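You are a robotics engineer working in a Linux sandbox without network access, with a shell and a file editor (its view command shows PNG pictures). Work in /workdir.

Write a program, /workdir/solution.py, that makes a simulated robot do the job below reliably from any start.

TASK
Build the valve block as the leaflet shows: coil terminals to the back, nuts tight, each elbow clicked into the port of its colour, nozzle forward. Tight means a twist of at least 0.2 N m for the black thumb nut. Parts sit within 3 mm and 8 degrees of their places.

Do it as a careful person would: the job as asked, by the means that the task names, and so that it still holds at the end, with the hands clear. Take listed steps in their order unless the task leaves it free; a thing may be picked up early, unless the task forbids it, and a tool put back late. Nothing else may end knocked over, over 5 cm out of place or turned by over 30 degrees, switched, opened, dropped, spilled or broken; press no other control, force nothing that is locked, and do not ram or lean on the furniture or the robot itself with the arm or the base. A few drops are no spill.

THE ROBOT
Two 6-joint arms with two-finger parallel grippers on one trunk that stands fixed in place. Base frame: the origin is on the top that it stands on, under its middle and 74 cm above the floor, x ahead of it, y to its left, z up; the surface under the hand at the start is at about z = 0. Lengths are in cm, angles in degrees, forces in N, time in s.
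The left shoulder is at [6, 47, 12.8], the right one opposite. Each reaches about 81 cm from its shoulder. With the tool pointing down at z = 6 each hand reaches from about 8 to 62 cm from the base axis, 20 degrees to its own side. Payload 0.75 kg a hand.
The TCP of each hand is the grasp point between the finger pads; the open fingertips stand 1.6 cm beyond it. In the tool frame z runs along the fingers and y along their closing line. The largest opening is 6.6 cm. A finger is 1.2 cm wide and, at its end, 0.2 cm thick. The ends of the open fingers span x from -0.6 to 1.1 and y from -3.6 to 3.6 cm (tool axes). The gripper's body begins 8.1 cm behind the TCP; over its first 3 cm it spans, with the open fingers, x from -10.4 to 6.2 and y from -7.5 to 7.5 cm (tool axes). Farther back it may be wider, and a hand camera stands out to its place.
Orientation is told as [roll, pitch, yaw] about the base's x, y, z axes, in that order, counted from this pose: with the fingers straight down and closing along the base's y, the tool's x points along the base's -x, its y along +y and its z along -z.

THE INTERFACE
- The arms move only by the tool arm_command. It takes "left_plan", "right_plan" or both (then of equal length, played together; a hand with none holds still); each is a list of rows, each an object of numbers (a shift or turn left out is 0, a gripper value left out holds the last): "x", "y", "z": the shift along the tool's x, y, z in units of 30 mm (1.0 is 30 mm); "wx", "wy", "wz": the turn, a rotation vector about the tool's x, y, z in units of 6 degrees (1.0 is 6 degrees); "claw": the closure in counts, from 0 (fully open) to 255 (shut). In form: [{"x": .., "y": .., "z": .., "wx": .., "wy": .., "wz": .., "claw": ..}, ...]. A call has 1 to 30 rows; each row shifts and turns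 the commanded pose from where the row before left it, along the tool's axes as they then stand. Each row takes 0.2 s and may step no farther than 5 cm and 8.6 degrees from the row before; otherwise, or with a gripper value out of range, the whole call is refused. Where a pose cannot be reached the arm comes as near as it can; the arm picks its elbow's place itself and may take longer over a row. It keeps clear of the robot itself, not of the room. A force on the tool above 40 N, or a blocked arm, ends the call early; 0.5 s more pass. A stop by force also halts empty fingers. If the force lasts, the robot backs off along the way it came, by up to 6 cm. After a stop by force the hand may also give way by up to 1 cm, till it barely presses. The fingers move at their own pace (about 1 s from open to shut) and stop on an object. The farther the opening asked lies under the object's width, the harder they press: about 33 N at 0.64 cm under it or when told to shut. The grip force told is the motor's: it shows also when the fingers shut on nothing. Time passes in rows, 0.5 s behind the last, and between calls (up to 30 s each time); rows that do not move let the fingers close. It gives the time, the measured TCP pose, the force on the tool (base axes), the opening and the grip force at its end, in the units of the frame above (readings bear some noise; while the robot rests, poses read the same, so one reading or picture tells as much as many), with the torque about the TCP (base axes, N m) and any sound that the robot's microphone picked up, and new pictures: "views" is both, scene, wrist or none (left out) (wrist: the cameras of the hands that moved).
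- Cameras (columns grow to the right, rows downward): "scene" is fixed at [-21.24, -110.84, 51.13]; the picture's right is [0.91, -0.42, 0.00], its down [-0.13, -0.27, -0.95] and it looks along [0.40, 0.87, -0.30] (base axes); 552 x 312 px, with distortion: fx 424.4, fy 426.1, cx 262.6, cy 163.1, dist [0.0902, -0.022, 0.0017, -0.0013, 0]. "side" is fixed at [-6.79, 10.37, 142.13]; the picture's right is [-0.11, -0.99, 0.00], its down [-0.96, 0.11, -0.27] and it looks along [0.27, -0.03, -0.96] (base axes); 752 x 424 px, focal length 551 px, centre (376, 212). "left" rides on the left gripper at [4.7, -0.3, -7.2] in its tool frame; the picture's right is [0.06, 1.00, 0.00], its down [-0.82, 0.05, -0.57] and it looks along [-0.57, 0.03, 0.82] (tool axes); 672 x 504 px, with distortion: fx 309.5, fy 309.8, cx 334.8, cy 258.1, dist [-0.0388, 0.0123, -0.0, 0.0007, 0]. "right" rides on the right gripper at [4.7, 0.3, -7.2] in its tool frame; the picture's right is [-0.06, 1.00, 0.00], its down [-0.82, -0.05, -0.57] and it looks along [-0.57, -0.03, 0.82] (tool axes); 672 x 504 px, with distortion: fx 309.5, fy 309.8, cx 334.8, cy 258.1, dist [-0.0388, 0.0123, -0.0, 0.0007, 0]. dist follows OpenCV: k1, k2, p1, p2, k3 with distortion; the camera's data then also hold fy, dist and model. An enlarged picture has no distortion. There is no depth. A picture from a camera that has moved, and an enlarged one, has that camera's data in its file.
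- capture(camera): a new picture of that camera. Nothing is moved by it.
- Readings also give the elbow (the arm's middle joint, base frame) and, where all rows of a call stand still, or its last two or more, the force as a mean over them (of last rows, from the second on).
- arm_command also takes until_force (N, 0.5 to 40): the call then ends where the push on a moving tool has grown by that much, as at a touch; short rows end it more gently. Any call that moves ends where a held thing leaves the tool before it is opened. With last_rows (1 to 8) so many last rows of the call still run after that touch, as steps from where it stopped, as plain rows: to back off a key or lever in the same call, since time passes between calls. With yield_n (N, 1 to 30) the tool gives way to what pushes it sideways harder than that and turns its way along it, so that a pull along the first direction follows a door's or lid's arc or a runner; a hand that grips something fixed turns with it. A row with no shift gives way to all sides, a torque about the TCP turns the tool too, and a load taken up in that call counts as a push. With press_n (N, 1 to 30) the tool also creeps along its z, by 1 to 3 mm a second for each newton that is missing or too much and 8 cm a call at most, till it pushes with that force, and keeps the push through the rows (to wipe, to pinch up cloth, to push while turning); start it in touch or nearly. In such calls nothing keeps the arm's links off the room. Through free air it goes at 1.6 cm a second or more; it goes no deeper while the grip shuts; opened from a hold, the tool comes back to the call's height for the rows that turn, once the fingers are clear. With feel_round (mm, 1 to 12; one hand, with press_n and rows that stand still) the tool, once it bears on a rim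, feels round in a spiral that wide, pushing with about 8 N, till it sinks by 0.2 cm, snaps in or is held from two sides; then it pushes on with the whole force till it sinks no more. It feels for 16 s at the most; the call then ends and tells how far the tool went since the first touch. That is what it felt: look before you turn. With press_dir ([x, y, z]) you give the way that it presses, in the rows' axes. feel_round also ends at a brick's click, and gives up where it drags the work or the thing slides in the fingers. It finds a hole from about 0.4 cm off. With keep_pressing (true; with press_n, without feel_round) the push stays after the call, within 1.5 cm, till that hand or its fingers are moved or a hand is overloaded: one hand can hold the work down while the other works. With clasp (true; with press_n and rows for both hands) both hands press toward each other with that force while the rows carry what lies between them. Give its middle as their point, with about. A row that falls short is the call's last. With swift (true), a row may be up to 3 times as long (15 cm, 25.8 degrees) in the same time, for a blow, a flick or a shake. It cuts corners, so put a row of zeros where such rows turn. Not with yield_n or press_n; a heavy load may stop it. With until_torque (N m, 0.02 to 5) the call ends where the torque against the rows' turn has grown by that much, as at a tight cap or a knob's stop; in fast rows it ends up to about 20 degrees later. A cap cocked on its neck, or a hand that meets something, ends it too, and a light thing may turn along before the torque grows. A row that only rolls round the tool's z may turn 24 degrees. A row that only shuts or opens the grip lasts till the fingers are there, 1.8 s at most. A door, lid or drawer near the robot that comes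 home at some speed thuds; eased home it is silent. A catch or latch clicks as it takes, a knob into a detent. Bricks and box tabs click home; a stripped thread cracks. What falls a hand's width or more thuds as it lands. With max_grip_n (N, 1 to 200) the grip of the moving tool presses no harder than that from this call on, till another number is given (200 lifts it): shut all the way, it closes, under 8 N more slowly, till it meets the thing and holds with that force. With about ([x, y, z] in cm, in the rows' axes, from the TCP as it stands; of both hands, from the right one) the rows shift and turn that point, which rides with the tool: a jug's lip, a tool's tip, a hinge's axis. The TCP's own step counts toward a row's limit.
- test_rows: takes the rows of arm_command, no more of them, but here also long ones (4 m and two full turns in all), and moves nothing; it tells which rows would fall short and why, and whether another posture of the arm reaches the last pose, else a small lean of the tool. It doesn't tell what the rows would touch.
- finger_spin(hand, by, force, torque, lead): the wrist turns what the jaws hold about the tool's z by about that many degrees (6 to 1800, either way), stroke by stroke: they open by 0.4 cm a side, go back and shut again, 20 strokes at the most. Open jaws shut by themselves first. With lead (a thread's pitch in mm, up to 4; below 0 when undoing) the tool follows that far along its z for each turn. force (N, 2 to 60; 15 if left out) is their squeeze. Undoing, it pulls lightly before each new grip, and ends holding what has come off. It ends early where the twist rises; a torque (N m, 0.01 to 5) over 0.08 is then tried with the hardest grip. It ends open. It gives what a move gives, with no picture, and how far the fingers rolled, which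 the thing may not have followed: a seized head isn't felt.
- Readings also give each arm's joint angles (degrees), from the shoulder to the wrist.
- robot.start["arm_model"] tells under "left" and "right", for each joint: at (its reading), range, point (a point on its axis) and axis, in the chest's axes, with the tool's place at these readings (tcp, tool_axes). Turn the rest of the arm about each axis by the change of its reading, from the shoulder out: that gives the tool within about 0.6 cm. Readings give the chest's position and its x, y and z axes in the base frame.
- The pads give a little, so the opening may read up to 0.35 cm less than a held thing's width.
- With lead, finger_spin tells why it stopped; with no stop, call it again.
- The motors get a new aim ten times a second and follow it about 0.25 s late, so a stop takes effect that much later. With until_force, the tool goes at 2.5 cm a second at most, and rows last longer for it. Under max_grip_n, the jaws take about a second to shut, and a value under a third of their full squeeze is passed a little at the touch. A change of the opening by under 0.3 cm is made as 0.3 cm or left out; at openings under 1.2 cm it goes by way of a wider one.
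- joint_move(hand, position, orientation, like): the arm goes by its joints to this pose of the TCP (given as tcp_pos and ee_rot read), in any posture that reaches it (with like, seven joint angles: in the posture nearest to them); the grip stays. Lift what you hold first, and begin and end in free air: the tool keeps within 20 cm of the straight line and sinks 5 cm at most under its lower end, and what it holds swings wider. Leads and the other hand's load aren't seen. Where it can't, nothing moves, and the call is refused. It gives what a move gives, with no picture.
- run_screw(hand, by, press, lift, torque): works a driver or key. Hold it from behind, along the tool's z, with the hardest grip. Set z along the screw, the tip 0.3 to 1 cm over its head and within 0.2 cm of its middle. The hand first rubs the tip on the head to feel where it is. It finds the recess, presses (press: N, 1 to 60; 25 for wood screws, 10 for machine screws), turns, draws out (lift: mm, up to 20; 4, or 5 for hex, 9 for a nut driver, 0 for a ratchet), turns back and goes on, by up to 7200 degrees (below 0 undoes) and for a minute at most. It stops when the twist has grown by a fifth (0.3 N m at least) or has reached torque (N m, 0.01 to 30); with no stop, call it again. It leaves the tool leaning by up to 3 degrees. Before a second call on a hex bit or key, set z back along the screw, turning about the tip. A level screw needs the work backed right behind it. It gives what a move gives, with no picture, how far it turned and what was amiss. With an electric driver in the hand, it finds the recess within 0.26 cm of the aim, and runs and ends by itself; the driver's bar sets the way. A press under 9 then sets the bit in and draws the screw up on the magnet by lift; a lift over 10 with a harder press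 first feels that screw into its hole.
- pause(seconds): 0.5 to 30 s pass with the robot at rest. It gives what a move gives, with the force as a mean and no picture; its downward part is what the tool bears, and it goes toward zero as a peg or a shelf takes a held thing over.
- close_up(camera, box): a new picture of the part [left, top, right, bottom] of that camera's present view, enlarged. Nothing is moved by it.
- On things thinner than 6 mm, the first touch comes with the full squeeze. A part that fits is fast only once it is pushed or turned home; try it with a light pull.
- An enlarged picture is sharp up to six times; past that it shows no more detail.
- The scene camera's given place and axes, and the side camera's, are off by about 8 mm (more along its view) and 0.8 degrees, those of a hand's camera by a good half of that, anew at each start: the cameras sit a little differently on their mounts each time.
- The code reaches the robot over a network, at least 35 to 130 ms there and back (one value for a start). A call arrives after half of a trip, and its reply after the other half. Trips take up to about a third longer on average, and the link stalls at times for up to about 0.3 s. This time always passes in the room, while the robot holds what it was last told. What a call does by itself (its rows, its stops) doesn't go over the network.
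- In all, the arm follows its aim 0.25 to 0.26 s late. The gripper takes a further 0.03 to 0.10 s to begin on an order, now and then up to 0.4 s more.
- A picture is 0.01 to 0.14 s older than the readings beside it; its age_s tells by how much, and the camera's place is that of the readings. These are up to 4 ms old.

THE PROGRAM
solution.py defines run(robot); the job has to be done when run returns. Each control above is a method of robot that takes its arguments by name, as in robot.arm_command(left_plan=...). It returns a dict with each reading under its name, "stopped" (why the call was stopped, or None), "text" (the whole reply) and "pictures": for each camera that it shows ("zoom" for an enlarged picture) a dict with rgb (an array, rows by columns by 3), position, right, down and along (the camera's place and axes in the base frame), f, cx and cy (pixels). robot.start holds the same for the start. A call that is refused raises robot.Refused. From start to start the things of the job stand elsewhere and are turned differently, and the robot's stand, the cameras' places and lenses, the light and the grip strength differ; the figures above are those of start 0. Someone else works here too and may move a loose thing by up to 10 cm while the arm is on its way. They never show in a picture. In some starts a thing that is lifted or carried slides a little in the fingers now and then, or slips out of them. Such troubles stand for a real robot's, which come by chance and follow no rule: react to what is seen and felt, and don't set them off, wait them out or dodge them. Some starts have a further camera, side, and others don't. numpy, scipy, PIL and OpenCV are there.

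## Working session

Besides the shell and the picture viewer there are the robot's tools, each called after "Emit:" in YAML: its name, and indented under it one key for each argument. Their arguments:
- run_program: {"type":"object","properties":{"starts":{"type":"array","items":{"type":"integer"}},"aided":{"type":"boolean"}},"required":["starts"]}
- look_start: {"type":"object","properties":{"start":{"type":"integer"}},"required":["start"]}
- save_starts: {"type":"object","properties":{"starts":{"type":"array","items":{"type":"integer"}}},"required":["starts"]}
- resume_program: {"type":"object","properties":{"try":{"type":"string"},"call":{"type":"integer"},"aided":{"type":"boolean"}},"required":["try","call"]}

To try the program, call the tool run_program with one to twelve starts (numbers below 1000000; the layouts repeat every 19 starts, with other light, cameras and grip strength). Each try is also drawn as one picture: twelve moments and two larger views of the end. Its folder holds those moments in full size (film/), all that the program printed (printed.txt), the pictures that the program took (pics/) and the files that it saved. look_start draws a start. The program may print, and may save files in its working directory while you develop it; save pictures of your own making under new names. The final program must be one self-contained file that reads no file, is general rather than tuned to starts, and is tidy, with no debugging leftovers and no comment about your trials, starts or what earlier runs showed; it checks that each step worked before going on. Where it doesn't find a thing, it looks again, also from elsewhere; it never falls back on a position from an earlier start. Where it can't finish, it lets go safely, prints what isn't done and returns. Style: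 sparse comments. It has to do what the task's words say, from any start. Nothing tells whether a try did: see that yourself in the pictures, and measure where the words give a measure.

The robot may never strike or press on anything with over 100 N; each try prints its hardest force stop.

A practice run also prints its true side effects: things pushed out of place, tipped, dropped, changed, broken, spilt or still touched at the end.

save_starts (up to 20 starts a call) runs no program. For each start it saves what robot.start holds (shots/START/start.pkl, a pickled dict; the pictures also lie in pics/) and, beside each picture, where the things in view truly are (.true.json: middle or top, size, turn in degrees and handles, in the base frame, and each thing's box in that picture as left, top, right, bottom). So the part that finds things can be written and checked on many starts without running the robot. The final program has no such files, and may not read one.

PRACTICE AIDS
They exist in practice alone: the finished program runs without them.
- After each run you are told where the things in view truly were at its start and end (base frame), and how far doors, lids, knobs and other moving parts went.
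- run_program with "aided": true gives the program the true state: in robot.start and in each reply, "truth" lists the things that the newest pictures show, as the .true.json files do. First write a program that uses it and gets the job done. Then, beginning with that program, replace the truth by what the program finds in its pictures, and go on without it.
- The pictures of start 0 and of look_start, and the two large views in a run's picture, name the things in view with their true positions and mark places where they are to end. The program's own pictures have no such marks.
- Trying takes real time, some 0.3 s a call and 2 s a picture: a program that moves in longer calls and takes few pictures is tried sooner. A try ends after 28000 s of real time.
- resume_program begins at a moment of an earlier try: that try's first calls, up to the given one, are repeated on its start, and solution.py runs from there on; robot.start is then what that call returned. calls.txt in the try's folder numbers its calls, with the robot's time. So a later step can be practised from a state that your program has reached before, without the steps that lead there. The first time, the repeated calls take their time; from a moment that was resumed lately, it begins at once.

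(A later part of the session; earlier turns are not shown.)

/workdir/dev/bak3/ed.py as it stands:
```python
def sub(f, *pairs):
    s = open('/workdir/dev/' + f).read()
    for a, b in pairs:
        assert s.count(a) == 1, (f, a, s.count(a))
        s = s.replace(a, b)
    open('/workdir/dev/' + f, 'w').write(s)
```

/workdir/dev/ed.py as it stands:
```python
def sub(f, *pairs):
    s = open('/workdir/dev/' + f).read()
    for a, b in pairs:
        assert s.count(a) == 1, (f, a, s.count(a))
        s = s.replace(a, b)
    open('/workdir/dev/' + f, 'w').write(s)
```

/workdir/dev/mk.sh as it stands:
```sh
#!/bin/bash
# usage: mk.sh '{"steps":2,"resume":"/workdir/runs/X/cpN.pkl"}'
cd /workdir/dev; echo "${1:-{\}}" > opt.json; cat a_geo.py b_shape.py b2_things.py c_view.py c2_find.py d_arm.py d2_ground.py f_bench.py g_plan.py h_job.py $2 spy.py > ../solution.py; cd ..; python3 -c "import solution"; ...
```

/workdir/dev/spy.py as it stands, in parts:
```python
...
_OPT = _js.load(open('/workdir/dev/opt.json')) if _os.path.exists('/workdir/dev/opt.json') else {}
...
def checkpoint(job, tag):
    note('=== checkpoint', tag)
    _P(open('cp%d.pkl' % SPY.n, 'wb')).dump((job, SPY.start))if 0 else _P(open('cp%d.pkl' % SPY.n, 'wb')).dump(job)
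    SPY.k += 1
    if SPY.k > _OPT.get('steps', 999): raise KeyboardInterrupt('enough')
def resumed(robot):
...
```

```bash
cd /workdir; ls -d runs/0[4-7]*/ | wc -l; for d in runs/0[4-7]*; do [ -f $d/spy.txt ] && grep -h ' TROUBLE ' $d/spy.txt | sed 's/.*TROUBLE //' | sed -E 's/(red|yellow|green|blue) //' | sort -u; done | sort | uniq -c | sort -rn | head -30; grep -l 'nut slipped' runs/0[4-7]*/spy.txt
```

```text
183
     23 the coil is not where it was
      8 drop plunger
      7 the coil slipped out of the fingers
      6 the left arm did not get to its pose
      6 the elbow is not where it was
      6 the coil is not where it was put
      6 no elbow is in sight
      5 the nut is not where it was
      5 no grasp brings the plunger to its seat
      5 'float' object has no attribute 'clip'
      4 no bar is in sight
      4 gave up on the nut: 'float' object has no attribute 'clip'
      4 gave up on the elbow: no green elbow is in sight
      4 gave up on the elbow: 'float' object has no attribute 'clip'
      4 gave up on the bar: no bar is in sight
      3 the right arm did not get to its pose
      3 the fingers did not get the bar
      3 the coil does not go in
      3 the bar slipped out of the fingers
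      3 the bar is not where it was
      3 the bar does not go in
      3 drop bar
      2 the plunger is not where it was
      2 the fingers did not get the plunger
      2 the elbow is stuck
      2 the elbow is out of sight or out of reach
      2 the elbow does not click
      2 the coil is out of sight or out of reach
      2 no view of the point [65. 52.  1.]
      2 no view of the point [64. 53.  1.]
```

```bash
cd /workdir; for d in runs/0*; do [ -f $d/spy.txt ] && grep -H -E 'slipped out|TROUBLE drop' $d/spy.txt | cut -c1-110; done | sed 's/spy.txt://; s/runs.//' | awk '{$2="";print}' | column -c 200 | head -60; cat dev/spy.py | grep -n drop; ls dev/*drop* 2>/dev/null
```

```text
bash: column: command not found
```

```bash
cd /workdir; grep -E 'slipped out|TROUBLE drop|TROUBLE lost' runs/0*/spy.txt | sed 's/.spy.txt://; s/runs.//; s/TROUBLE//; s/out of the fingers//; s/  */ /g' | cut -c1-70 | paste - - - | head -50; grep -l 'drop' dev/*.sh dev/spy*.py dev/e*.py dev/x*.py 2>/dev/null; ls dev/bak
```

```text
033_start0 # 206 the coil slipped 	038_start0 # 154 the plunger slipped 	054_start41 # 189 drop plunger
054_start42 # 161 drop plunger	054_start42 # 917 drop blue elbow	054_start43 # 164 drop plunger
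054_start44 # 135 drop plunger	054_start45 # 103 drop plunger	054_start45 # 527 drop bar
054_start46 # 129 drop plunger	054_start46 # 418 drop bar	054_start46 # 516 drop nut
054_start47 # 165 drop plunger	054_start47 # 476 the coil slipped 	054_start47 # 871 drop yellow elbow
054_start47 # 984 drop green elbow	054_start48 # 103 drop plunger	054_start48 # 423 drop coil
054_start48 # 525 drop bar	066_start74 # 322 the coil slipped 	067_start87 # 663 the green elbow slipped 
071_start317 # 329 the coil slipped 	071_start317 # 352 the coil slipped 	071_start321 # 219 the coil slipped 
071_start321 # 338 the coil slipped 	071_start321 # 362 the coil slipped 	072_start324 # 246 the coil slipped 
072_start327 # 374 the bar slipped 	073_start324 # 404 the bar slipped 	074_start336 # 278 the coil slipped 
074_start343 # 221 the coil slipped 	074_start343 # 371 the bar slipped 	
dev/x11.py
dev/x8.py
a_geo.py
b2_things.py
b_shape.py
c2_find.py
c_view.py
d2_ground.py
d_arm.py
f_bench.py
g_plan.py
h_job.py
solution_051.py
solution_062.py
solution_063.py
solution_070.py
spy.py
```

```bash
cd /workdir/dev; cat > e_cap.py <<'EOF'
from ed import sub
sub('spy.py', ("    if SPY.k > _OPT.get('steps', 999)", "    if SPY.n > 1350 or SPY.k > _OPT.get('steps', 999)"))
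EOF
PYTHONPATH=. python3 e_cap.py; ./mk.sh '{}'; cp *.py bak/ 2>/dev/null
```

```text
(no output)
```

Emit:
run_program:
  starts: [348,349,350,351,352,353,354,355,356,357,358,359]

```text
start 348: the program ran to its end; ended at 1493 s after 911 calls; force stops 0; side effects: none; picture: runs/077_start348/film.png
truly, at the start (base frame, cm): valve plunger middle [17.5, 12.4, 1.4], turned -20.0 degrees; valve coil middle [14.1, 22.3, 1.4], turned 161.0 degrees; valve plunger middle [25.6, 40.1, 1.4], turned 142.0 degrees; valve coil middle [20.0, 36.4, 1.4], turned -105.0 degrees; valve plunger middle [34.4, -0.7, 1.4], turned -117.0 degrees; valve coil middle [5.7, 23.6, 1.4], turned -149.0 degrees; valve plunger middle [37.2, 18.3, 1.4], turned 13.0 degrees; valve coil middle [10.5, 33.5, 1.4], turned 5.0 degrees; clamp bar middle [10.8, 6.5, 0.5], turned 88.0 degrees; red hose elbow middle [46.7, -15.4, 0.8], turned 74.0 degrees; yellow hose elbow middle [39.0, -13.6, 0.8], turned 139.0 degrees; green hose elbow middle [28.6, -21.7, 0.8], turned -50.0 degrees; blue hose elbow middle [37.0, 7.3, 0.8], turned 55.0 degrees; black thumb nut middle [17.8, -2.3, 0.8], turned 51.0 degrees; black thumb nut middle [38.8, -27.1, 0.8], turned 104.0 degrees; air manifold middle [26.4, 10.0, 4.6], turned -90.0 degrees
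truly, at the end (base frame, cm): valve plunger middle [26.9, 12.0, 4.4], turned 36.0 degrees; valve coil middle [27.2, 12.0, 4.4], turned -89.0 degrees; valve plunger middle [26.9, 4.0, 4.4], turned 146.0 degrees; valve coil middle [27.1, 16.0, 4.4], turned -90.0 degrees; valve plunger middle [26.9, 8.0, 4.4], turned -79.0 degrees; valve coil middle [27.2, 4.0, 4.4], turned -90.0 degrees; valve plunger middle [27.0, 16.0, 4.4], turned 170.0 degrees; valve coil middle [27.2, 8.0, 4.4], turned -92.0 degrees; clamp bar middle [26.9, 10.0, 6.2], turned 90.0 degrees; red hose elbow middle [22.8, 16.0, 3.3], turned -90.0 degrees; yellow hose elbow middle [22.8, 12.0, 3.3], turned -90.0 degrees; green hose elbow middle [22.8, 8.0, 3.3], turned -90.0 degrees; blue hose elbow middle [22.8, 4.0, 3.3], turned -90.0 degrees; black thumb nut middle [26.9, 19.6, 7.4], turned -122.0 degrees; black thumb nut middle [26.9, 0.4, 7.5], turned 75.0 degrees; hex bolt middle [46.5, -41.7, 0.9], turned -89.0 degrees
The valve block is built.
911 calls; 1 events: 305 gone

start 349: the program ran to its end; ended at 1330 s after 802 calls; force stops 0; side effects: none; picture: runs/077_start349/film.png
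truly, at the start (base frame, cm): valve plunger middle [43.6, 8.8, 1.4], turned -122.0 degrees; valve coil middle [42.9, -1.4, 1.4], turned -153.0 degrees; valve plunger middle [21.8, 25.5, 1.4], turned -55.0 degrees; valve coil middle [28.3, 20.1, 1.4], turned -168.0 degrees; valve plunger middle [22.5, 12.9, 1.4], turned -66.0 degrees; valve coil middle [12.6, 8.8, 1.4], turned -46.0 degrees; valve plunger middle [23.1, 7.6, 1.4], turned -22.0 degrees; valve coil middle [18.9, 34.1, 1.4], turned 19.0 degrees; clamp bar middle [19.0, -3.3, 0.5], turned -93.0 degrees; red hose elbow middle [10.9, -29.0, 0.8], turned -144.0 degrees; yellow hose elbow middle [28.8, -36.7, 0.8], turned 16.0 degrees; green hose elbow middle [43.8, -35.9, 0.8], turned 144.0 degrees; blue hose elbow middle [25.2, -19.0, 0.8], turned -113.0 degrees; black thumb nut middle [32.7, -17.8, 0.8], turned -169.0 degrees; black thumb nut middle [24.1, -5.4, 0.8], turned 104.0 degrees; air manifold middle [31.4, 0.0, 4.6], turned -90.0 degrees
truly, at the end (base frame, cm): valve coil middle [32.2, -2.0, 4.4], turned -89.0 degrees; valve coil middle [32.1, 2.0, 4.4], turned -92.0 degrees; valve coil middle [32.2, 6.0, 4.4], turned -90.0 degrees; valve coil middle [32.2, -6.0, 4.4], turned -90.0 degrees; clamp bar middle [31.9, 0.0, 6.2], turned -90.0 degrees; red hose elbow middle [27.8, 6.0, 3.3], turned -90.0 degrees; yellow hose elbow middle [27.8, 2.0, 3.3], turned -90.0 degrees; green hose elbow middle [27.8, -2.0, 3.3], turned -90.0 degrees; blue hose elbow middle [27.8, -6.0, 3.3], turned -90.0 degrees; black thumb nut middle [31.9, 9.6, 7.4], turned 67.0 degrees; black thumb nut middle [31.9, -9.6, 7.5], turned 130.0 degrees; air fitting middle [48.2, 52.2, 1.2], turned -94.0 degrees; hex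 bolt middle [51.5, -51.7, 0.9], turned -89.0 degrees; hex bolt middle [56.0, -51.6, 0.9], turned -89.0 degrees; parts bin middle [55.0, -55.0, 4.3], turned -88.0 degrees; parts bin middle [55.0, 55.0, 4.3], turned -92.0 degrees
The valve block is built.
802 calls; 0 events:

start 350: the program ran to its end; ended at 1557 s after 919 calls; force stops 0; side effects: none; picture: runs/077_start350/film.png
truly, at the start (base frame, cm): valve plunger middle [12.4, 23.7, 1.4], turned -88.0 degrees; valve coil middle [27.0, 12.6, 1.4], turned 178.0 degrees; valve plunger middle [14.6, 13.4, 1.4], turned 50.0 degrees; valve coil middle [24.0, 20.6, 1.4], turned -109.0 degrees; valve plunger middle [17.9, 24.8, 1.4], turned 51.0 degrees; valve coil middle [8.3, 15.5, 1.4], turned 151.0 degrees; valve plunger middle [35.9, 0.4, 1.4], turned 41.0 degrees; valve coil middle [19.8, 30.2, 1.4], turned 6.0 degrees; clamp bar middle [11.9, -0.7, 0.5], turned -102.0 degrees; red hose elbow middle [28.3, -23.6, 0.8], turned 141.0 degrees; yellow hose elbow middle [39.7, -34.5, 0.8], turned -81.0 degrees; green hose elbow middle [19.0, -4.9, 0.8], turned -54.0 degrees; blue hose elbow middle [34.1, -18.0, 0.8], turned -160.0 degrees; black thumb nut middle [23.4, -36.3, 0.8], turned -58.0 degrees; black thumb nut middle [-2.0, -28.5, 0.8], turned -147.0 degrees; air manifold middle [26.3, -5.0, 4.6], turned -90.0 degrees
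truly, at the end (base frame, cm): valve plunger middle [26.9, -7.0, 4.4], turned 13.0 degrees; valve coil middle [27.2, -11.0, 4.4], turned -90.0 degrees; valve plunger middle [26.9, -3.0, 4.4], turned 76.0 degrees; valve coil middle [27.2, 1.0, 4.4], turned -89.0 degrees; valve plunger middle [26.9, 1.0, 4.4], turned 106.0 degrees; valve coil middle [27.2, -3.0, 4.4], turned -90.0 degrees; valve plunger middle [26.9, -11.0, 4.4], turned -124.0 degrees; valve coil middle [27.2, -7.0, 4.4], turned -90.0 degrees; clamp bar middle [26.9, -5.0, 6.2], turned -90.0 degrees; red hose elbow middle [22.8, 1.0, 3.3], turned -90.0 degrees; yellow hose elbow middle [22.8, -3.0, 3.3], turned -90.0 degrees; green hose elbow middle [22.8, -7.0, 3.3], turned -90.0 degrees; blue hose elbow middle [22.8, -11.0, 3.3], turned -90.0 degrees; black thumb nut middle [26.9, -14.6, 7.5], turned -53.0 degrees; black thumb nut middle [26.9, 4.6, 7.4], turned -19.0 degrees; air fitting middle [43.2, 47.2, 1.2], turned -94.0 degrees
The valve block is built.
919 calls; 0 events:

start 351: the program ran to its end; ended at 1454 s after 902 calls; force stops 0; side effects: none; picture: runs/077_start351/film.png
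truly, at the start (base frame, cm): valve plunger middle [2.3, 20.7, 1.4], turned 7.0 degrees; valve coil middle [26.8, 10.9, 1.4], turned -29.0 degrees; valve plunger middle [9.1, 16.0, 1.4], turned 90.0 degrees; valve coil middle [36.4, 25.6, 1.4], turned 123.0 degrees; valve plunger middle [17.0, -7.6, 1.4], turned 126.0 degrees; valve coil middle [14.6, 17.4, 1.4], turned 71.0 degrees; valve plunger middle [6.1, -4.8, 1.4], turned 133.0 degrees; valve coil middle [23.4, 20.0, 1.4], turned 61.0 degrees; clamp bar middle [12.8, 0.6, 0.5], turned -88.0 degrees; red hose elbow middle [22.2, -47.1, 0.8], turned -86.0 degrees; yellow hose elbow middle [36.6, -16.1, 0.8], turned -39.0 degrees; green hose elbow middle [21.3, -22.1, 0.8], turned -21.0 degrees; blue hose elbow middle [48.5, -38.3, 0.8], turned 162.0 degrees; black thumb nut middle [20.8, -39.5, 0.8], turned 97.0 degrees; black thumb nut middle [6.5, -11.5, 0.8], turned -88.0 degrees; air manifold middle [26.3, -5.0, 4.6], turned -90.0 degrees
truly, at the end (base frame, cm): valve coil middle [27.1, 1.0, 4.4], turned -90.0 degrees; valve coil middle [27.1, -11.0, 4.4], turned -90.0 degrees; valve coil middle [27.1, -7.0, 4.4], turned -90.0 degrees; valve coil middle [27.1, -3.0, 4.4], turned -89.0 degrees; clamp bar middle [26.8, -5.0, 6.2], turned -90.0 degrees; red hose elbow middle [22.8, 1.0, 3.3], turned -90.0 degrees; yellow hose elbow middle [22.8, -3.0, 3.3], turned -90.0 degrees; green hose elbow middle [22.8, -7.0, 3.3], turned -90.0 degrees; blue hose elbow middle [22.8, -11.0, 3.3], turned -90.0 degrees; black thumb nut middle [26.9, 4.6, 7.4], turned -146.0 degrees; black thumb nut middle [26.9, -14.6, 7.5], turned -50.0 degrees; air fitting middle [43.2, 47.2, 1.2], turned -94.0 degrees; parts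 bin middle [50.0, 50.0, 4.3], turned -92.0 degrees; hex bolt middle [46.5, -56.7, 0.9], turned -89.0 degrees; air fitting middle [49.2, 53.2, 1.2], turned -95.0 degrees; air manifold middle [26.3, -5.0, 4.6], turned -90.0 degrees
The valve block is built.
902 calls; 0 events:

start 352: the program ran to its end; ended at 1338 s after 835 calls; force stops 0; side effects: none; picture: runs/077_start352/film.png
truly, at the start (base frame, cm): valve plunger middle [32.3, 33.2, 1.4], turned 101.0 degrees; valve coil middle [31.7, 15.4, 1.4], turned -104.0 degrees; valve plunger middle [12.2, 21.3, 1.4], turned 122.0 degrees; valve coil middle [26.5, 21.1, 1.4], turned -59.0 degrees; valve plunger middle [40.9, -4.7, 1.4], turned 154.0 degrees; valve coil middle [16.0, 14.4, 1.4], turned -80.0 degrees; valve plunger middle [26.1, 35.9, 1.4], turned -141.0 degrees; valve coil middle [5.5, 25.4, 1.4], turned -103.0 degrees; clamp bar middle [15.5, -0.4, 0.5], turned -68.0 degrees; red hose elbow middle [45.2, -19.7, 0.8], turned -100.0 degrees; yellow hose elbow middle [13.1, -15.9, 0.8], turned 1.0 degrees; green hose elbow middle [29.5, -27.0, 0.8], turned -73.0 degrees; blue hose elbow middle [47.0, -37.4, 0.8], turned -89.0 degrees; black thumb nut middle [29.8, -16.5, 0.8], turned -163.0 degrees; black thumb nut middle [14.2, -30.9, 0.8], turned 45.0 degrees; air manifold middle [31.4, 0.0, 4.6], turned -90.0 degrees
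truly, at the end (base frame, cm): valve coil middle [32.1, 2.0, 4.4], turned -90.0 degrees; valve plunger middle [31.9, 2.0, 4.4], turned 101.0 degrees; valve coil middle [32.1, -2.0, 4.4], turned -90.0 degrees; valve coil middle [32.1, 6.0, 4.4], turned -90.0 degrees; valve plunger middle [31.9, 6.0, 4.4], turned -123.0 degrees; valve coil middle [32.1, -6.0, 4.4], turned -90.0 degrees; clamp bar middle [31.9, 0.0, 6.2], turned -90.0 degrees; red hose elbow middle [27.8, 6.0, 3.3], turned -90.0 degrees; yellow hose elbow middle [27.8, 2.0, 3.3], turned -90.0 degrees; green hose elbow middle [27.8, -2.0, 3.3], turned -90.0 degrees; blue hose elbow middle [27.8, -6.0, 3.3], turned -90.0 degrees; black thumb nut middle [31.9, -9.6, 7.5], turned 145.0 degrees; black thumb nut middle [31.9, 9.6, 7.4], turned 91.0 degrees; hex bolt middle [51.5, -51.7, 0.9], turned -89.0 degrees; parts bin middle [55.0, 55.0, 4.3], turned -92.0 degrees; hex bolt middle [56.0, -51.6, 0.9], turned -89.0 degrees
The valve block is built.
835 calls; 0 events:

start 353: the program ran to its end; ended at 1331 s after 822 calls; force stops 0; side effects: none; picture: runs/077_start353/film.png
truly, at the start (base frame, cm): valve plunger middle [46.6, 35.0, 1.4], turned 166.0 degrees; valve coil middle [32.8, 16.5, 1.4], turned -161.0 degrees; valve plunger middle [23.9, 20.2, 1.4], turned -64.0 degrees; valve coil middle [32.2, 22.2, 1.4], turned -75.0 degrees; valve plunger middle [11.1, 15.8, 1.4], turned -144.0 degrees; valve coil middle [18.7, 17.0, 1.4], turned -76.0 degrees; valve plunger middle [17.4, 11.7, 1.4], turned 18.0 degrees; valve coil middle [22.9, 28.5, 1.4], turned -31.0 degrees; clamp bar middle [18.1, -6.4, 0.5], turned -86.0 degrees; red hose elbow middle [27.1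, -29.5, 0.8], turned 86.0 degrees; yellow hose elbow middle [35.9, -47.6, 0.8], turned 169.0 degrees; green hose elbow middle [48.3, -38.1, 0.8], turned 111.0 degrees; blue hose elbow middle [31.5, -17.6, 0.8], turned 78.0 degrees; black thumb nut middle [47.3, -27.0, 0.8], turned -124.0 degrees; black thumb nut middle [20.2, -42.9, 0.8], turned -84.0 degrees; air manifold middle [31.4, 0.0, 4.6], turned -90.0 degrees
truly, at the end (base frame, cm): valve coil middle [32.2, -6.0, 4.4], turned -90.0 degrees; valve coil middle [32.2, 2.0, 4.4], turned -90.0 degrees; valve coil middle [32.2, 6.0, 4.4], turned -91.0 degrees; valve coil middle [32.2, -2.0, 4.4], turned -91.0 degrees; clamp bar middle [31.9, 0.1, 6.2], turned -90.0 degrees; red hose elbow middle [27.8, 6.0, 3.3], turned -90.0 degrees; yellow hose elbow middle [27.8, 2.0, 3.3], turned -90.0 degrees; green hose elbow middle [27.8, -2.0, 3.3], turned -91.0 degrees; blue hose elbow middle [27.8, -6.0, 3.3], turned -90.0 degrees; black thumb nut middle [31.9, 9.6, 7.4], turned 138.0 degrees; black thumb nut middle [31.9, -9.6, 7.5], turned -138.0 degrees; hex bolt middle [51.5, -51.7, 0.9], turned -89.0 degrees; leaflet middle [48.3, 11.1, 13.3], turned -94.0 degrees; hex bolt middle [56.0, -51.6, 0.9], turned -89.0 degrees; parts bin middle [55.0, -55.0, 4.3], turned -88.0 degrees; parts bin middle [55.0, 55.0, 4.3], turned -92.0 degrees
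Setback: the bar is not where it was.
The valve block is built.
822 calls; 2 events: 335 bar is not where it was; 338 gone

start 354: the program ran to its end; ended at 1658 s after 1019 calls; force stops 0; side effects: none; picture: runs/077_start354/film.png
truly, at the start (base frame, cm): valve plunger middle [29.1, 14.9, 1.4], turned -174.0 degrees; valve coil middle [35.5, 22.7, 1.4], turned -91.0 degrees; valve plunger middle [42.1, 38.4, 1.4], turned -35.0 degrees; valve coil middle [36.4, 28.0, 1.4], turned -83.0 degrees; valve plunger middle [26.1, -1.2, 1.4], turned -63.0 degrees; valve coil middle [19.9, 18.1, 1.4], turned -13.0 degrees; valve plunger middle [19.8, 22.3, 1.4], turned -57.0 degrees; valve coil middle [29.4, 31.1, 1.4], turned -64.0 degrees; clamp bar middle [49.7, 5.1, 0.5], turned 88.0 degrees; red hose elbow middle [60.9, -20.1, 0.8], turned 148.0 degrees; yellow hose elbow middle [53.2, -18.0, 0.8], turned -28.0 degrees; green hose elbow middle [54.7, -31.6, 0.8], turned -46.0 degrees; blue hose elbow middle [60.9, -30.6, 0.8], turned 100.0 degrees; black thumb nut middle [28.6, -15.9, 0.8], turned 71.0 degrees; black thumb nut middle [35.1, -20.3, 0.8], turned -163.0 degrees; air manifold middle [41.4, 0.0, 4.6], turned -90.0 degrees
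truly, at the end (base frame, cm): valve coil middle [42.2, 2.0, 4.4], turned -92.0 degrees; valve coil middle [42.2, 6.0, 4.4], turned -90.0 degrees; valve coil middle [42.2, -6.0, 4.4], turned -89.0 degrees; valve coil middle [42.2, -2.0, 4.4], turned -92.0 degrees; clamp bar middle [41.9, 0.1, 6.2], turned 90.0 degrees; red hose elbow middle [37.8, 6.0, 3.3], turned -90.0 degrees; yellow hose elbow middle [37.8, 2.0, 3.3], turned -90.0 degrees; green hose elbow middle [37.8, -2.0, 3.3], turned -90.0 degrees; blue hose elbow middle [37.8, -6.0, 3.3], turned -90.0 degrees; black thumb nut middle [41.9, -9.6, 7.5], turned 49.0 degrees; black thumb nut middle [41.9, 9.6, 7.4], turned 40.0 degrees
Setback: the coil slipped out of the fingers.
Setback: the bar slipped out of the fingers.
The valve block is built.
1019 calls; 3 events: 220 coil slipped out of fingers; 408 bar slipped out of fingers; 899 STUCK

start 355: the program ran to its end; ended at 1371 s after 845 calls; force stops 0; side effects: none; picture: runs/077_start355/film.png
truly, at the start (base frame, cm): valve plunger middle [33.6, 23.0, 1.4], turned -9.0 degrees; valve coil middle [50.4, 6.9, 1.4], turned 153.0 degrees; valve plunger middle [35.6, 30.2, 1.4], turned -109.0 degrees; valve coil middle [20.8, 29.8, 1.4], turned -65.0 degrees; valve plunger middle [28.4, 17.8, 1.4], turned 58.0 degrees; valve coil middle [22.1, 19.1, 1.4], turned -130.0 degrees; valve plunger middle [26.9, 9.4, 1.4], turned 103.0 degrees; valve coil middle [28.8, 37.9, 1.4], turned -91.0 degrees; clamp bar middle [32.1, 0.9, 0.5], turned -96.0 degrees; red hose elbow middle [32.0, -33.7, 0.8], turned 83.0 degrees; yellow hose elbow middle [58.5, -39.9, 0.8], turned -7.0 degrees; green hose elbow middle [48.0,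 -38.2, 0.8], turned -28.0 degrees; blue hose elbow middle [24.4, -15.8, 0.8], turned 7.0 degrees; black thumb nut middle [30.4, -22.8, 0.8], turned 110.0 degrees; black thumb nut middle [50.4, -5.5, 0.8], turned -9.0 degrees; air manifold middle [41.4, 0.0, 4.6], turned -90.0 degrees
truly, at the end (base frame, cm): valve coil middle [42.2, -6.0, 4.4], turned -90.0 degrees; valve coil middle [42.2, 2.0, 4.4], turned -90.0 degrees; valve coil middle [42.2, 6.0, 4.4], turned -90.0 degrees; valve coil middle [42.2, -2.0, 4.4], turned -89.0 degrees; clamp bar middle [41.9, 0.1, 6.2], turned -90.0 degrees; red hose elbow middle [37.8, 6.0, 3.3], turned -90.0 degrees; yellow hose elbow middle [37.8, 2.0, 3.3], turned -90.0 degrees; green hose elbow middle [37.8, -2.0, 3.3], turned -90.0 degrees; blue hose elbow middle [37.8, -6.0, 3.3], turned -90.0 degrees; black thumb nut middle [41.9, 9.6, 7.4], turned -67.0 degrees; black thumb nut middle [41.9, -9.6, 7.5], turned 168.0 degrees
The valve block is built.
845 calls; 0 events:

start 356: the program ran to its end; ended at 1459 s after 860 calls; force stops 0; side effects: none; picture: runs/077_start356/film.png
truly, at the start (base frame, cm): valve plunger middle [26.2, 22.5, 1.4], turned -178.0 degrees; valve coil middle [10.0, 11.8, 1.4], turned -68.0 degrees; valve plunger middle [30.3, 22.4, 1.4], turned 43.0 degrees; valve coil middle [42.7, 31.9, 1.4], turned -177.0 degrees; valve plunger middle [27.6, 17.0, 1.4], turned 37.0 degrees; valve coil middle [23.2, 13.3, 1.4], turned -11.0 degrees; valve plunger middle [31.7, 18.9, 1.4], turned 16.0 degrees; valve coil middle [4.6, 18.2, 1.4], turned -130.0 degrees; clamp bar middle [17.6, -2.0, 0.5], turned -112.0 degrees; red hose elbow middle [36.5, -17.9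, 1.3], turned 86.0 degrees; yellow hose elbow middle [43.7, -26.9, 0.8], turned -167.0 degrees; green hose elbow middle [37.2, -41.8, 0.8], turned 21.0 degrees; blue hose elbow middle [50.2, -39.0, 0.8], turned -165.0 degrees; black thumb nut middle [25.0, -23.4, 0.8], turned 137.0 degrees; black thumb nut middle [19.6, -33.9, 0.8], turned -146.0 degrees; air manifold middle [31.4, 0.0, 4.6], turned -90.0 degrees
truly, at the end (base frame, cm): valve plunger middle [31.9, -2.0, 4.4], turned -148.0 degrees; valve coil middle [32.2, 6.0, 4.4], turned -90.0 degrees; valve plunger middle [31.9, 2.0, 4.4], turned 79.0 degrees; valve coil middle [32.2, 2.0, 4.4], turned -90.0 degrees; valve plunger middle [31.9, 6.0, 4.4], turned 78.0 degrees; valve coil middle [32.2, -2.0, 4.4], turned -90.0 degrees; valve plunger middle [31.9, -6.0, 4.4], turned 9.0 degrees; valve coil middle [32.2, -6.0, 4.4], turned -90.0 degrees; clamp bar middle [31.9, 0.0, 6.2], turned -90.0 degrees; red hose elbow middle [27.8, 6.0, 3.3], turned -90.0 degrees; yellow hose elbow middle [27.8, 2.0, 3.3], turned -90.0 degrees; green hose elbow middle [27.8, -2.0, 3.3], turned -90.0 degrees; blue hose elbow middle [27.8, -6.0, 3.3], turned -90.0 degrees; black thumb nut middle [31.9, -9.6, 7.5], turned 101.0 degrees; black thumb nut middle [31.9, 9.6, 7.4], turned 176.0 degrees; hex bolt middle [51.5, -51.7, 0.9], turned -89.0 degrees
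The valve block is built.
860 calls; 0 events:

start 357: the program ran to its end; ended at 1518 s after 945 calls; force stops 0; side effects: none; picture: runs/077_start357/film.png
truly, at the start (base frame, cm): valve plunger middle [17.6, 27.1, 1.4], turned -7.0 degrees; valve coil middle [35.4, 9.6, 1.4], turned 160.0 degrees; valve plunger middle [27.6, 33.4, 1.4], turned 138.0 degrees; valve coil middle [35.5, 15.4, 1.4], turned 8.0 degrees; valve plunger middle [28.0, 44.8, 1.4], turned 132.0 degrees; valve coil middle [28.4, 20.8, 1.4], turned 4.0 degrees; valve plunger middle [4.8, 10.0, 1.4], turned -45.0 degrees; valve coil middle [26.4, 28.2, 1.4], turned 143.0 degrees; clamp bar middle [12.0, 10.3, 0.5], turned -92.0 degrees; red hose elbow middle [36.6, -20.4, 0.8], turned 35.0 degrees; yellow hose elbow middle [34.2, -3.7, 0.8], turned -54.0 degrees; green hose elbow middle [35.1, -10.9, 0.8], turned 96.0 degrees; blue hose elbow middle [38.1, -29.8, 0.8], turned -120.0 degrees; black thumb nut middle [9.9, -6.8, 0.8], turned 139.0 degrees; black thumb nut middle [19.7, -12.4, 0.8], turned 163.0 degrees; air manifold middle [26.4, 5.0, 4.6], turned -90.0 degrees
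truly, at the end (base frame, cm): valve plunger middle [26.9, 11.0, 4.4], turned 35.0 degrees; valve coil middle [27.1, 11.0, 4.4], turned -90.0 degrees; valve plunger middle [26.9, 7.0, 4.4], turned 148.0 degrees; valve coil middle [27.1, 3.0, 4.4], turned -90.0 degrees; valve plunger middle [26.9, -1.0, 4.4], turned 124.0 degrees; valve coil middle [27.1, -1.0, 4.4], turned -89.0 degrees; valve coil middle [27.1, 7.0, 4.4], turned -90.0 degrees; clamp bar middle [26.9, 5.0, 6.2], turned 90.0 degrees; red hose elbow middle [22.8, 11.0, 3.3], turned -90.0 degrees; yellow hose elbow middle [22.8, 7.0, 3.3], turned -91.0 degrees; green hose elbow middle [22.8, 3.0, 3.3], turned -90.0 degrees; blue hose elbow middle [22.8, -1.0, 3.3], turned -90.0 degrees; black thumb nut middle [26.9, 14.6, 7.4], turned 105.0 degrees; black thumb nut middle [26.9, -4.6, 7.5], turned 132.0 degrees; hex bolt middle [46.5, -46.7, 0.9], turned -89.0 degrees; parts bin middle [50.0, -50.0, 4.3], turned -88.0 degrees
The valve block is built.
945 calls; 1 events: 714 STUCK

start 358: the program ran to its end; ended at 1427 s after 831 calls; force stops 0; side effects: none; picture: runs/077_start358/film.png
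truly, at the start (base frame, cm): valve plunger middle [37.0, 40.2, 1.4], turned -171.0 degrees; valve coil middle [46.0, 17.4, 1.4], turned -151.0 degrees; valve plunger middle [44.6, 1.7, 1.4], turned 127.0 degrees; valve coil middle [47.4, 33.7, 1.4], turned -107.0 degrees; valve plunger middle [39.9, 36.0, 1.4], turned -128.0 degrees; valve coil middle [26.6, 31.0, 1.4], turned 82.0 degrees; valve plunger middle [28.1, 23.6, 1.4], turned -89.0 degrees; valve coil middle [28.0, 41.3, 1.4], turned 174.0 degrees; clamp bar middle [24.4, 4.2, 0.5], turned -113.0 degrees; red hose elbow middle [54.5, -32.9, 0.8], turned -141.0 degrees; yellow hose elbow middle [35.1, -12.3, 0.8], turned 112.0 degrees; green hose elbow middle [41.7, -29.1, 2.2], turned -90.0 degrees; blue hose elbow middle [41.7, -20.3, 2.2], turned -90.0 degrees; black thumb nut middle [28.7, -17.3, 0.8], turned 112.0 degrees; black thumb nut middle [21.6, -29.4, 0.8], turned 15.0 degrees; air manifold middle [36.4, 5.0, 4.6], turned -90.0 degrees
truly, at the end (base frame, cm): valve coil middle [37.1, 7.0, 4.4], turned -90.0 degrees; valve coil middle [37.2, -1.0, 4.4], turned -90.0 degrees; valve coil middle [37.2, 3.0, 4.4], turned -90.0 degrees; valve coil middle [37.1, 11.0, 4.4], turned -90.0 degrees; clamp bar middle [36.9, 5.0, 6.2], turned -90.0 degrees; red hose elbow middle [32.8, 11.0, 3.3], turned -90.0 degrees; yellow hose elbow middle [32.8, 7.0, 3.3], turned -90.0 degrees; green hose elbow middle [32.8, 3.0, 3.3], turned -90.0 degrees; blue hose elbow middle [32.8, -1.0, 3.3], turned -91.0 degrees; black thumb nut middle [36.9, 14.6, 7.4], turned 11.0 degrees; black thumb nut middle [36.9, -4.6, 7.5], turned -14.0 degrees; hex bolt middle [56.5, -46.7, 0.9], turned -89.0 degrees;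 air manifold middle [36.4, 5.0, 4.6], turned -90.0 degrees; air fitting middle [53.2, 57.2, 1.2], turned -94.0 degrees
The valve block is built.
831 calls; 0 events:

start 359: the program ran to its end; ended at 1395 s after 862 calls; force stops 0; side effects: none; picture: runs/077_start359/film.png
truly, at the start (base frame, cm): valve plunger middle [22.1, 24.0, 1.4], turned -155.0 degrees; valve coil middle [17.7, 19.5, 1.4], turned 103.0 degrees; valve plunger middle [25.3, 21.6, 1.4], turned -151.0 degrees; valve coil middle [21.2, 31.4, 1.4], turned -85.0 degrees; valve plunger middle [9.1, 31.1, 1.4], turned 173.0 degrees; valve coil middle [4.7, 19.2, 1.4], turned -149.0 degrees; valve plunger middle [51.3, 38.0, 1.4], turned -59.0 degrees; valve coil middle [20.3, 37.2, 1.4], turned -28.0 degrees; clamp bar middle [0.0, -15.6, 0.5], turned -34.0 degrees; red hose elbow middle [27.0, -14.8, 0.8], turned 168.0 degrees; yellow hose elbow middle [46.7, -19.9, 0.8], turned -81.0 degrees; green hose elbow middle [25.2, -28.5, 0.8], turned -123.0 degrees; blue hose elbow middle [31.7, -20.3, 2.2], turned -90.0 degrees; black thumb nut middle [26.1, -22.3, 0.8], turned -52.0 degrees; black thumb nut middle [21.1, -41.5, 0.8], turned -174.0 degrees; air manifold middle [26.4, 5.0, 4.6], turned -90.0 degrees
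truly, at the end (base frame, cm): valve coil middle [27.1, 11.0, 4.4], turned -90.0 degrees; valve coil middle [27.1, 2.9, 4.4], turned -90.0 degrees; valve plunger middle [26.9, 11.0, 4.4], turned -146.0 degrees; valve coil middle [27.1, -1.0, 4.4], turned -91.0 degrees; valve plunger middle [26.9, -1.0, 4.4], turned -17.0 degrees; valve coil middle [27.1, 7.0, 4.4], turned -90.0 degrees; clamp bar middle [26.8, 5.0, 6.2], turned -90.0 degrees; red hose elbow middle [22.8, 11.0, 3.3], turned -90.0 degrees; yellow hose elbow middle [22.8, 7.0, 3.3], turned -90.0 degrees; green hose elbow middle [22.8, 3.0, 3.3], turned -90.0 degrees; blue hose elbow middle [22.8, -1.0, 3.3], turned -90.0 degrees; black thumb nut middle [26.9, -4.6, 7.5], turned -94.0 degrees; black thumb nut middle [26.9, 14.6, 7.4], turned -167.0 degrees; hex bolt middle [46.5, -46.7, 0.9], turned -89.0 degrees; air fitting middle [43.2, 57.2, 1.2], turned -94.0 degrees; parts bin middle [50.0, -50.0, 4.3], turned -88.0 degrees
The valve block is built.
862 calls; 0 events:
```

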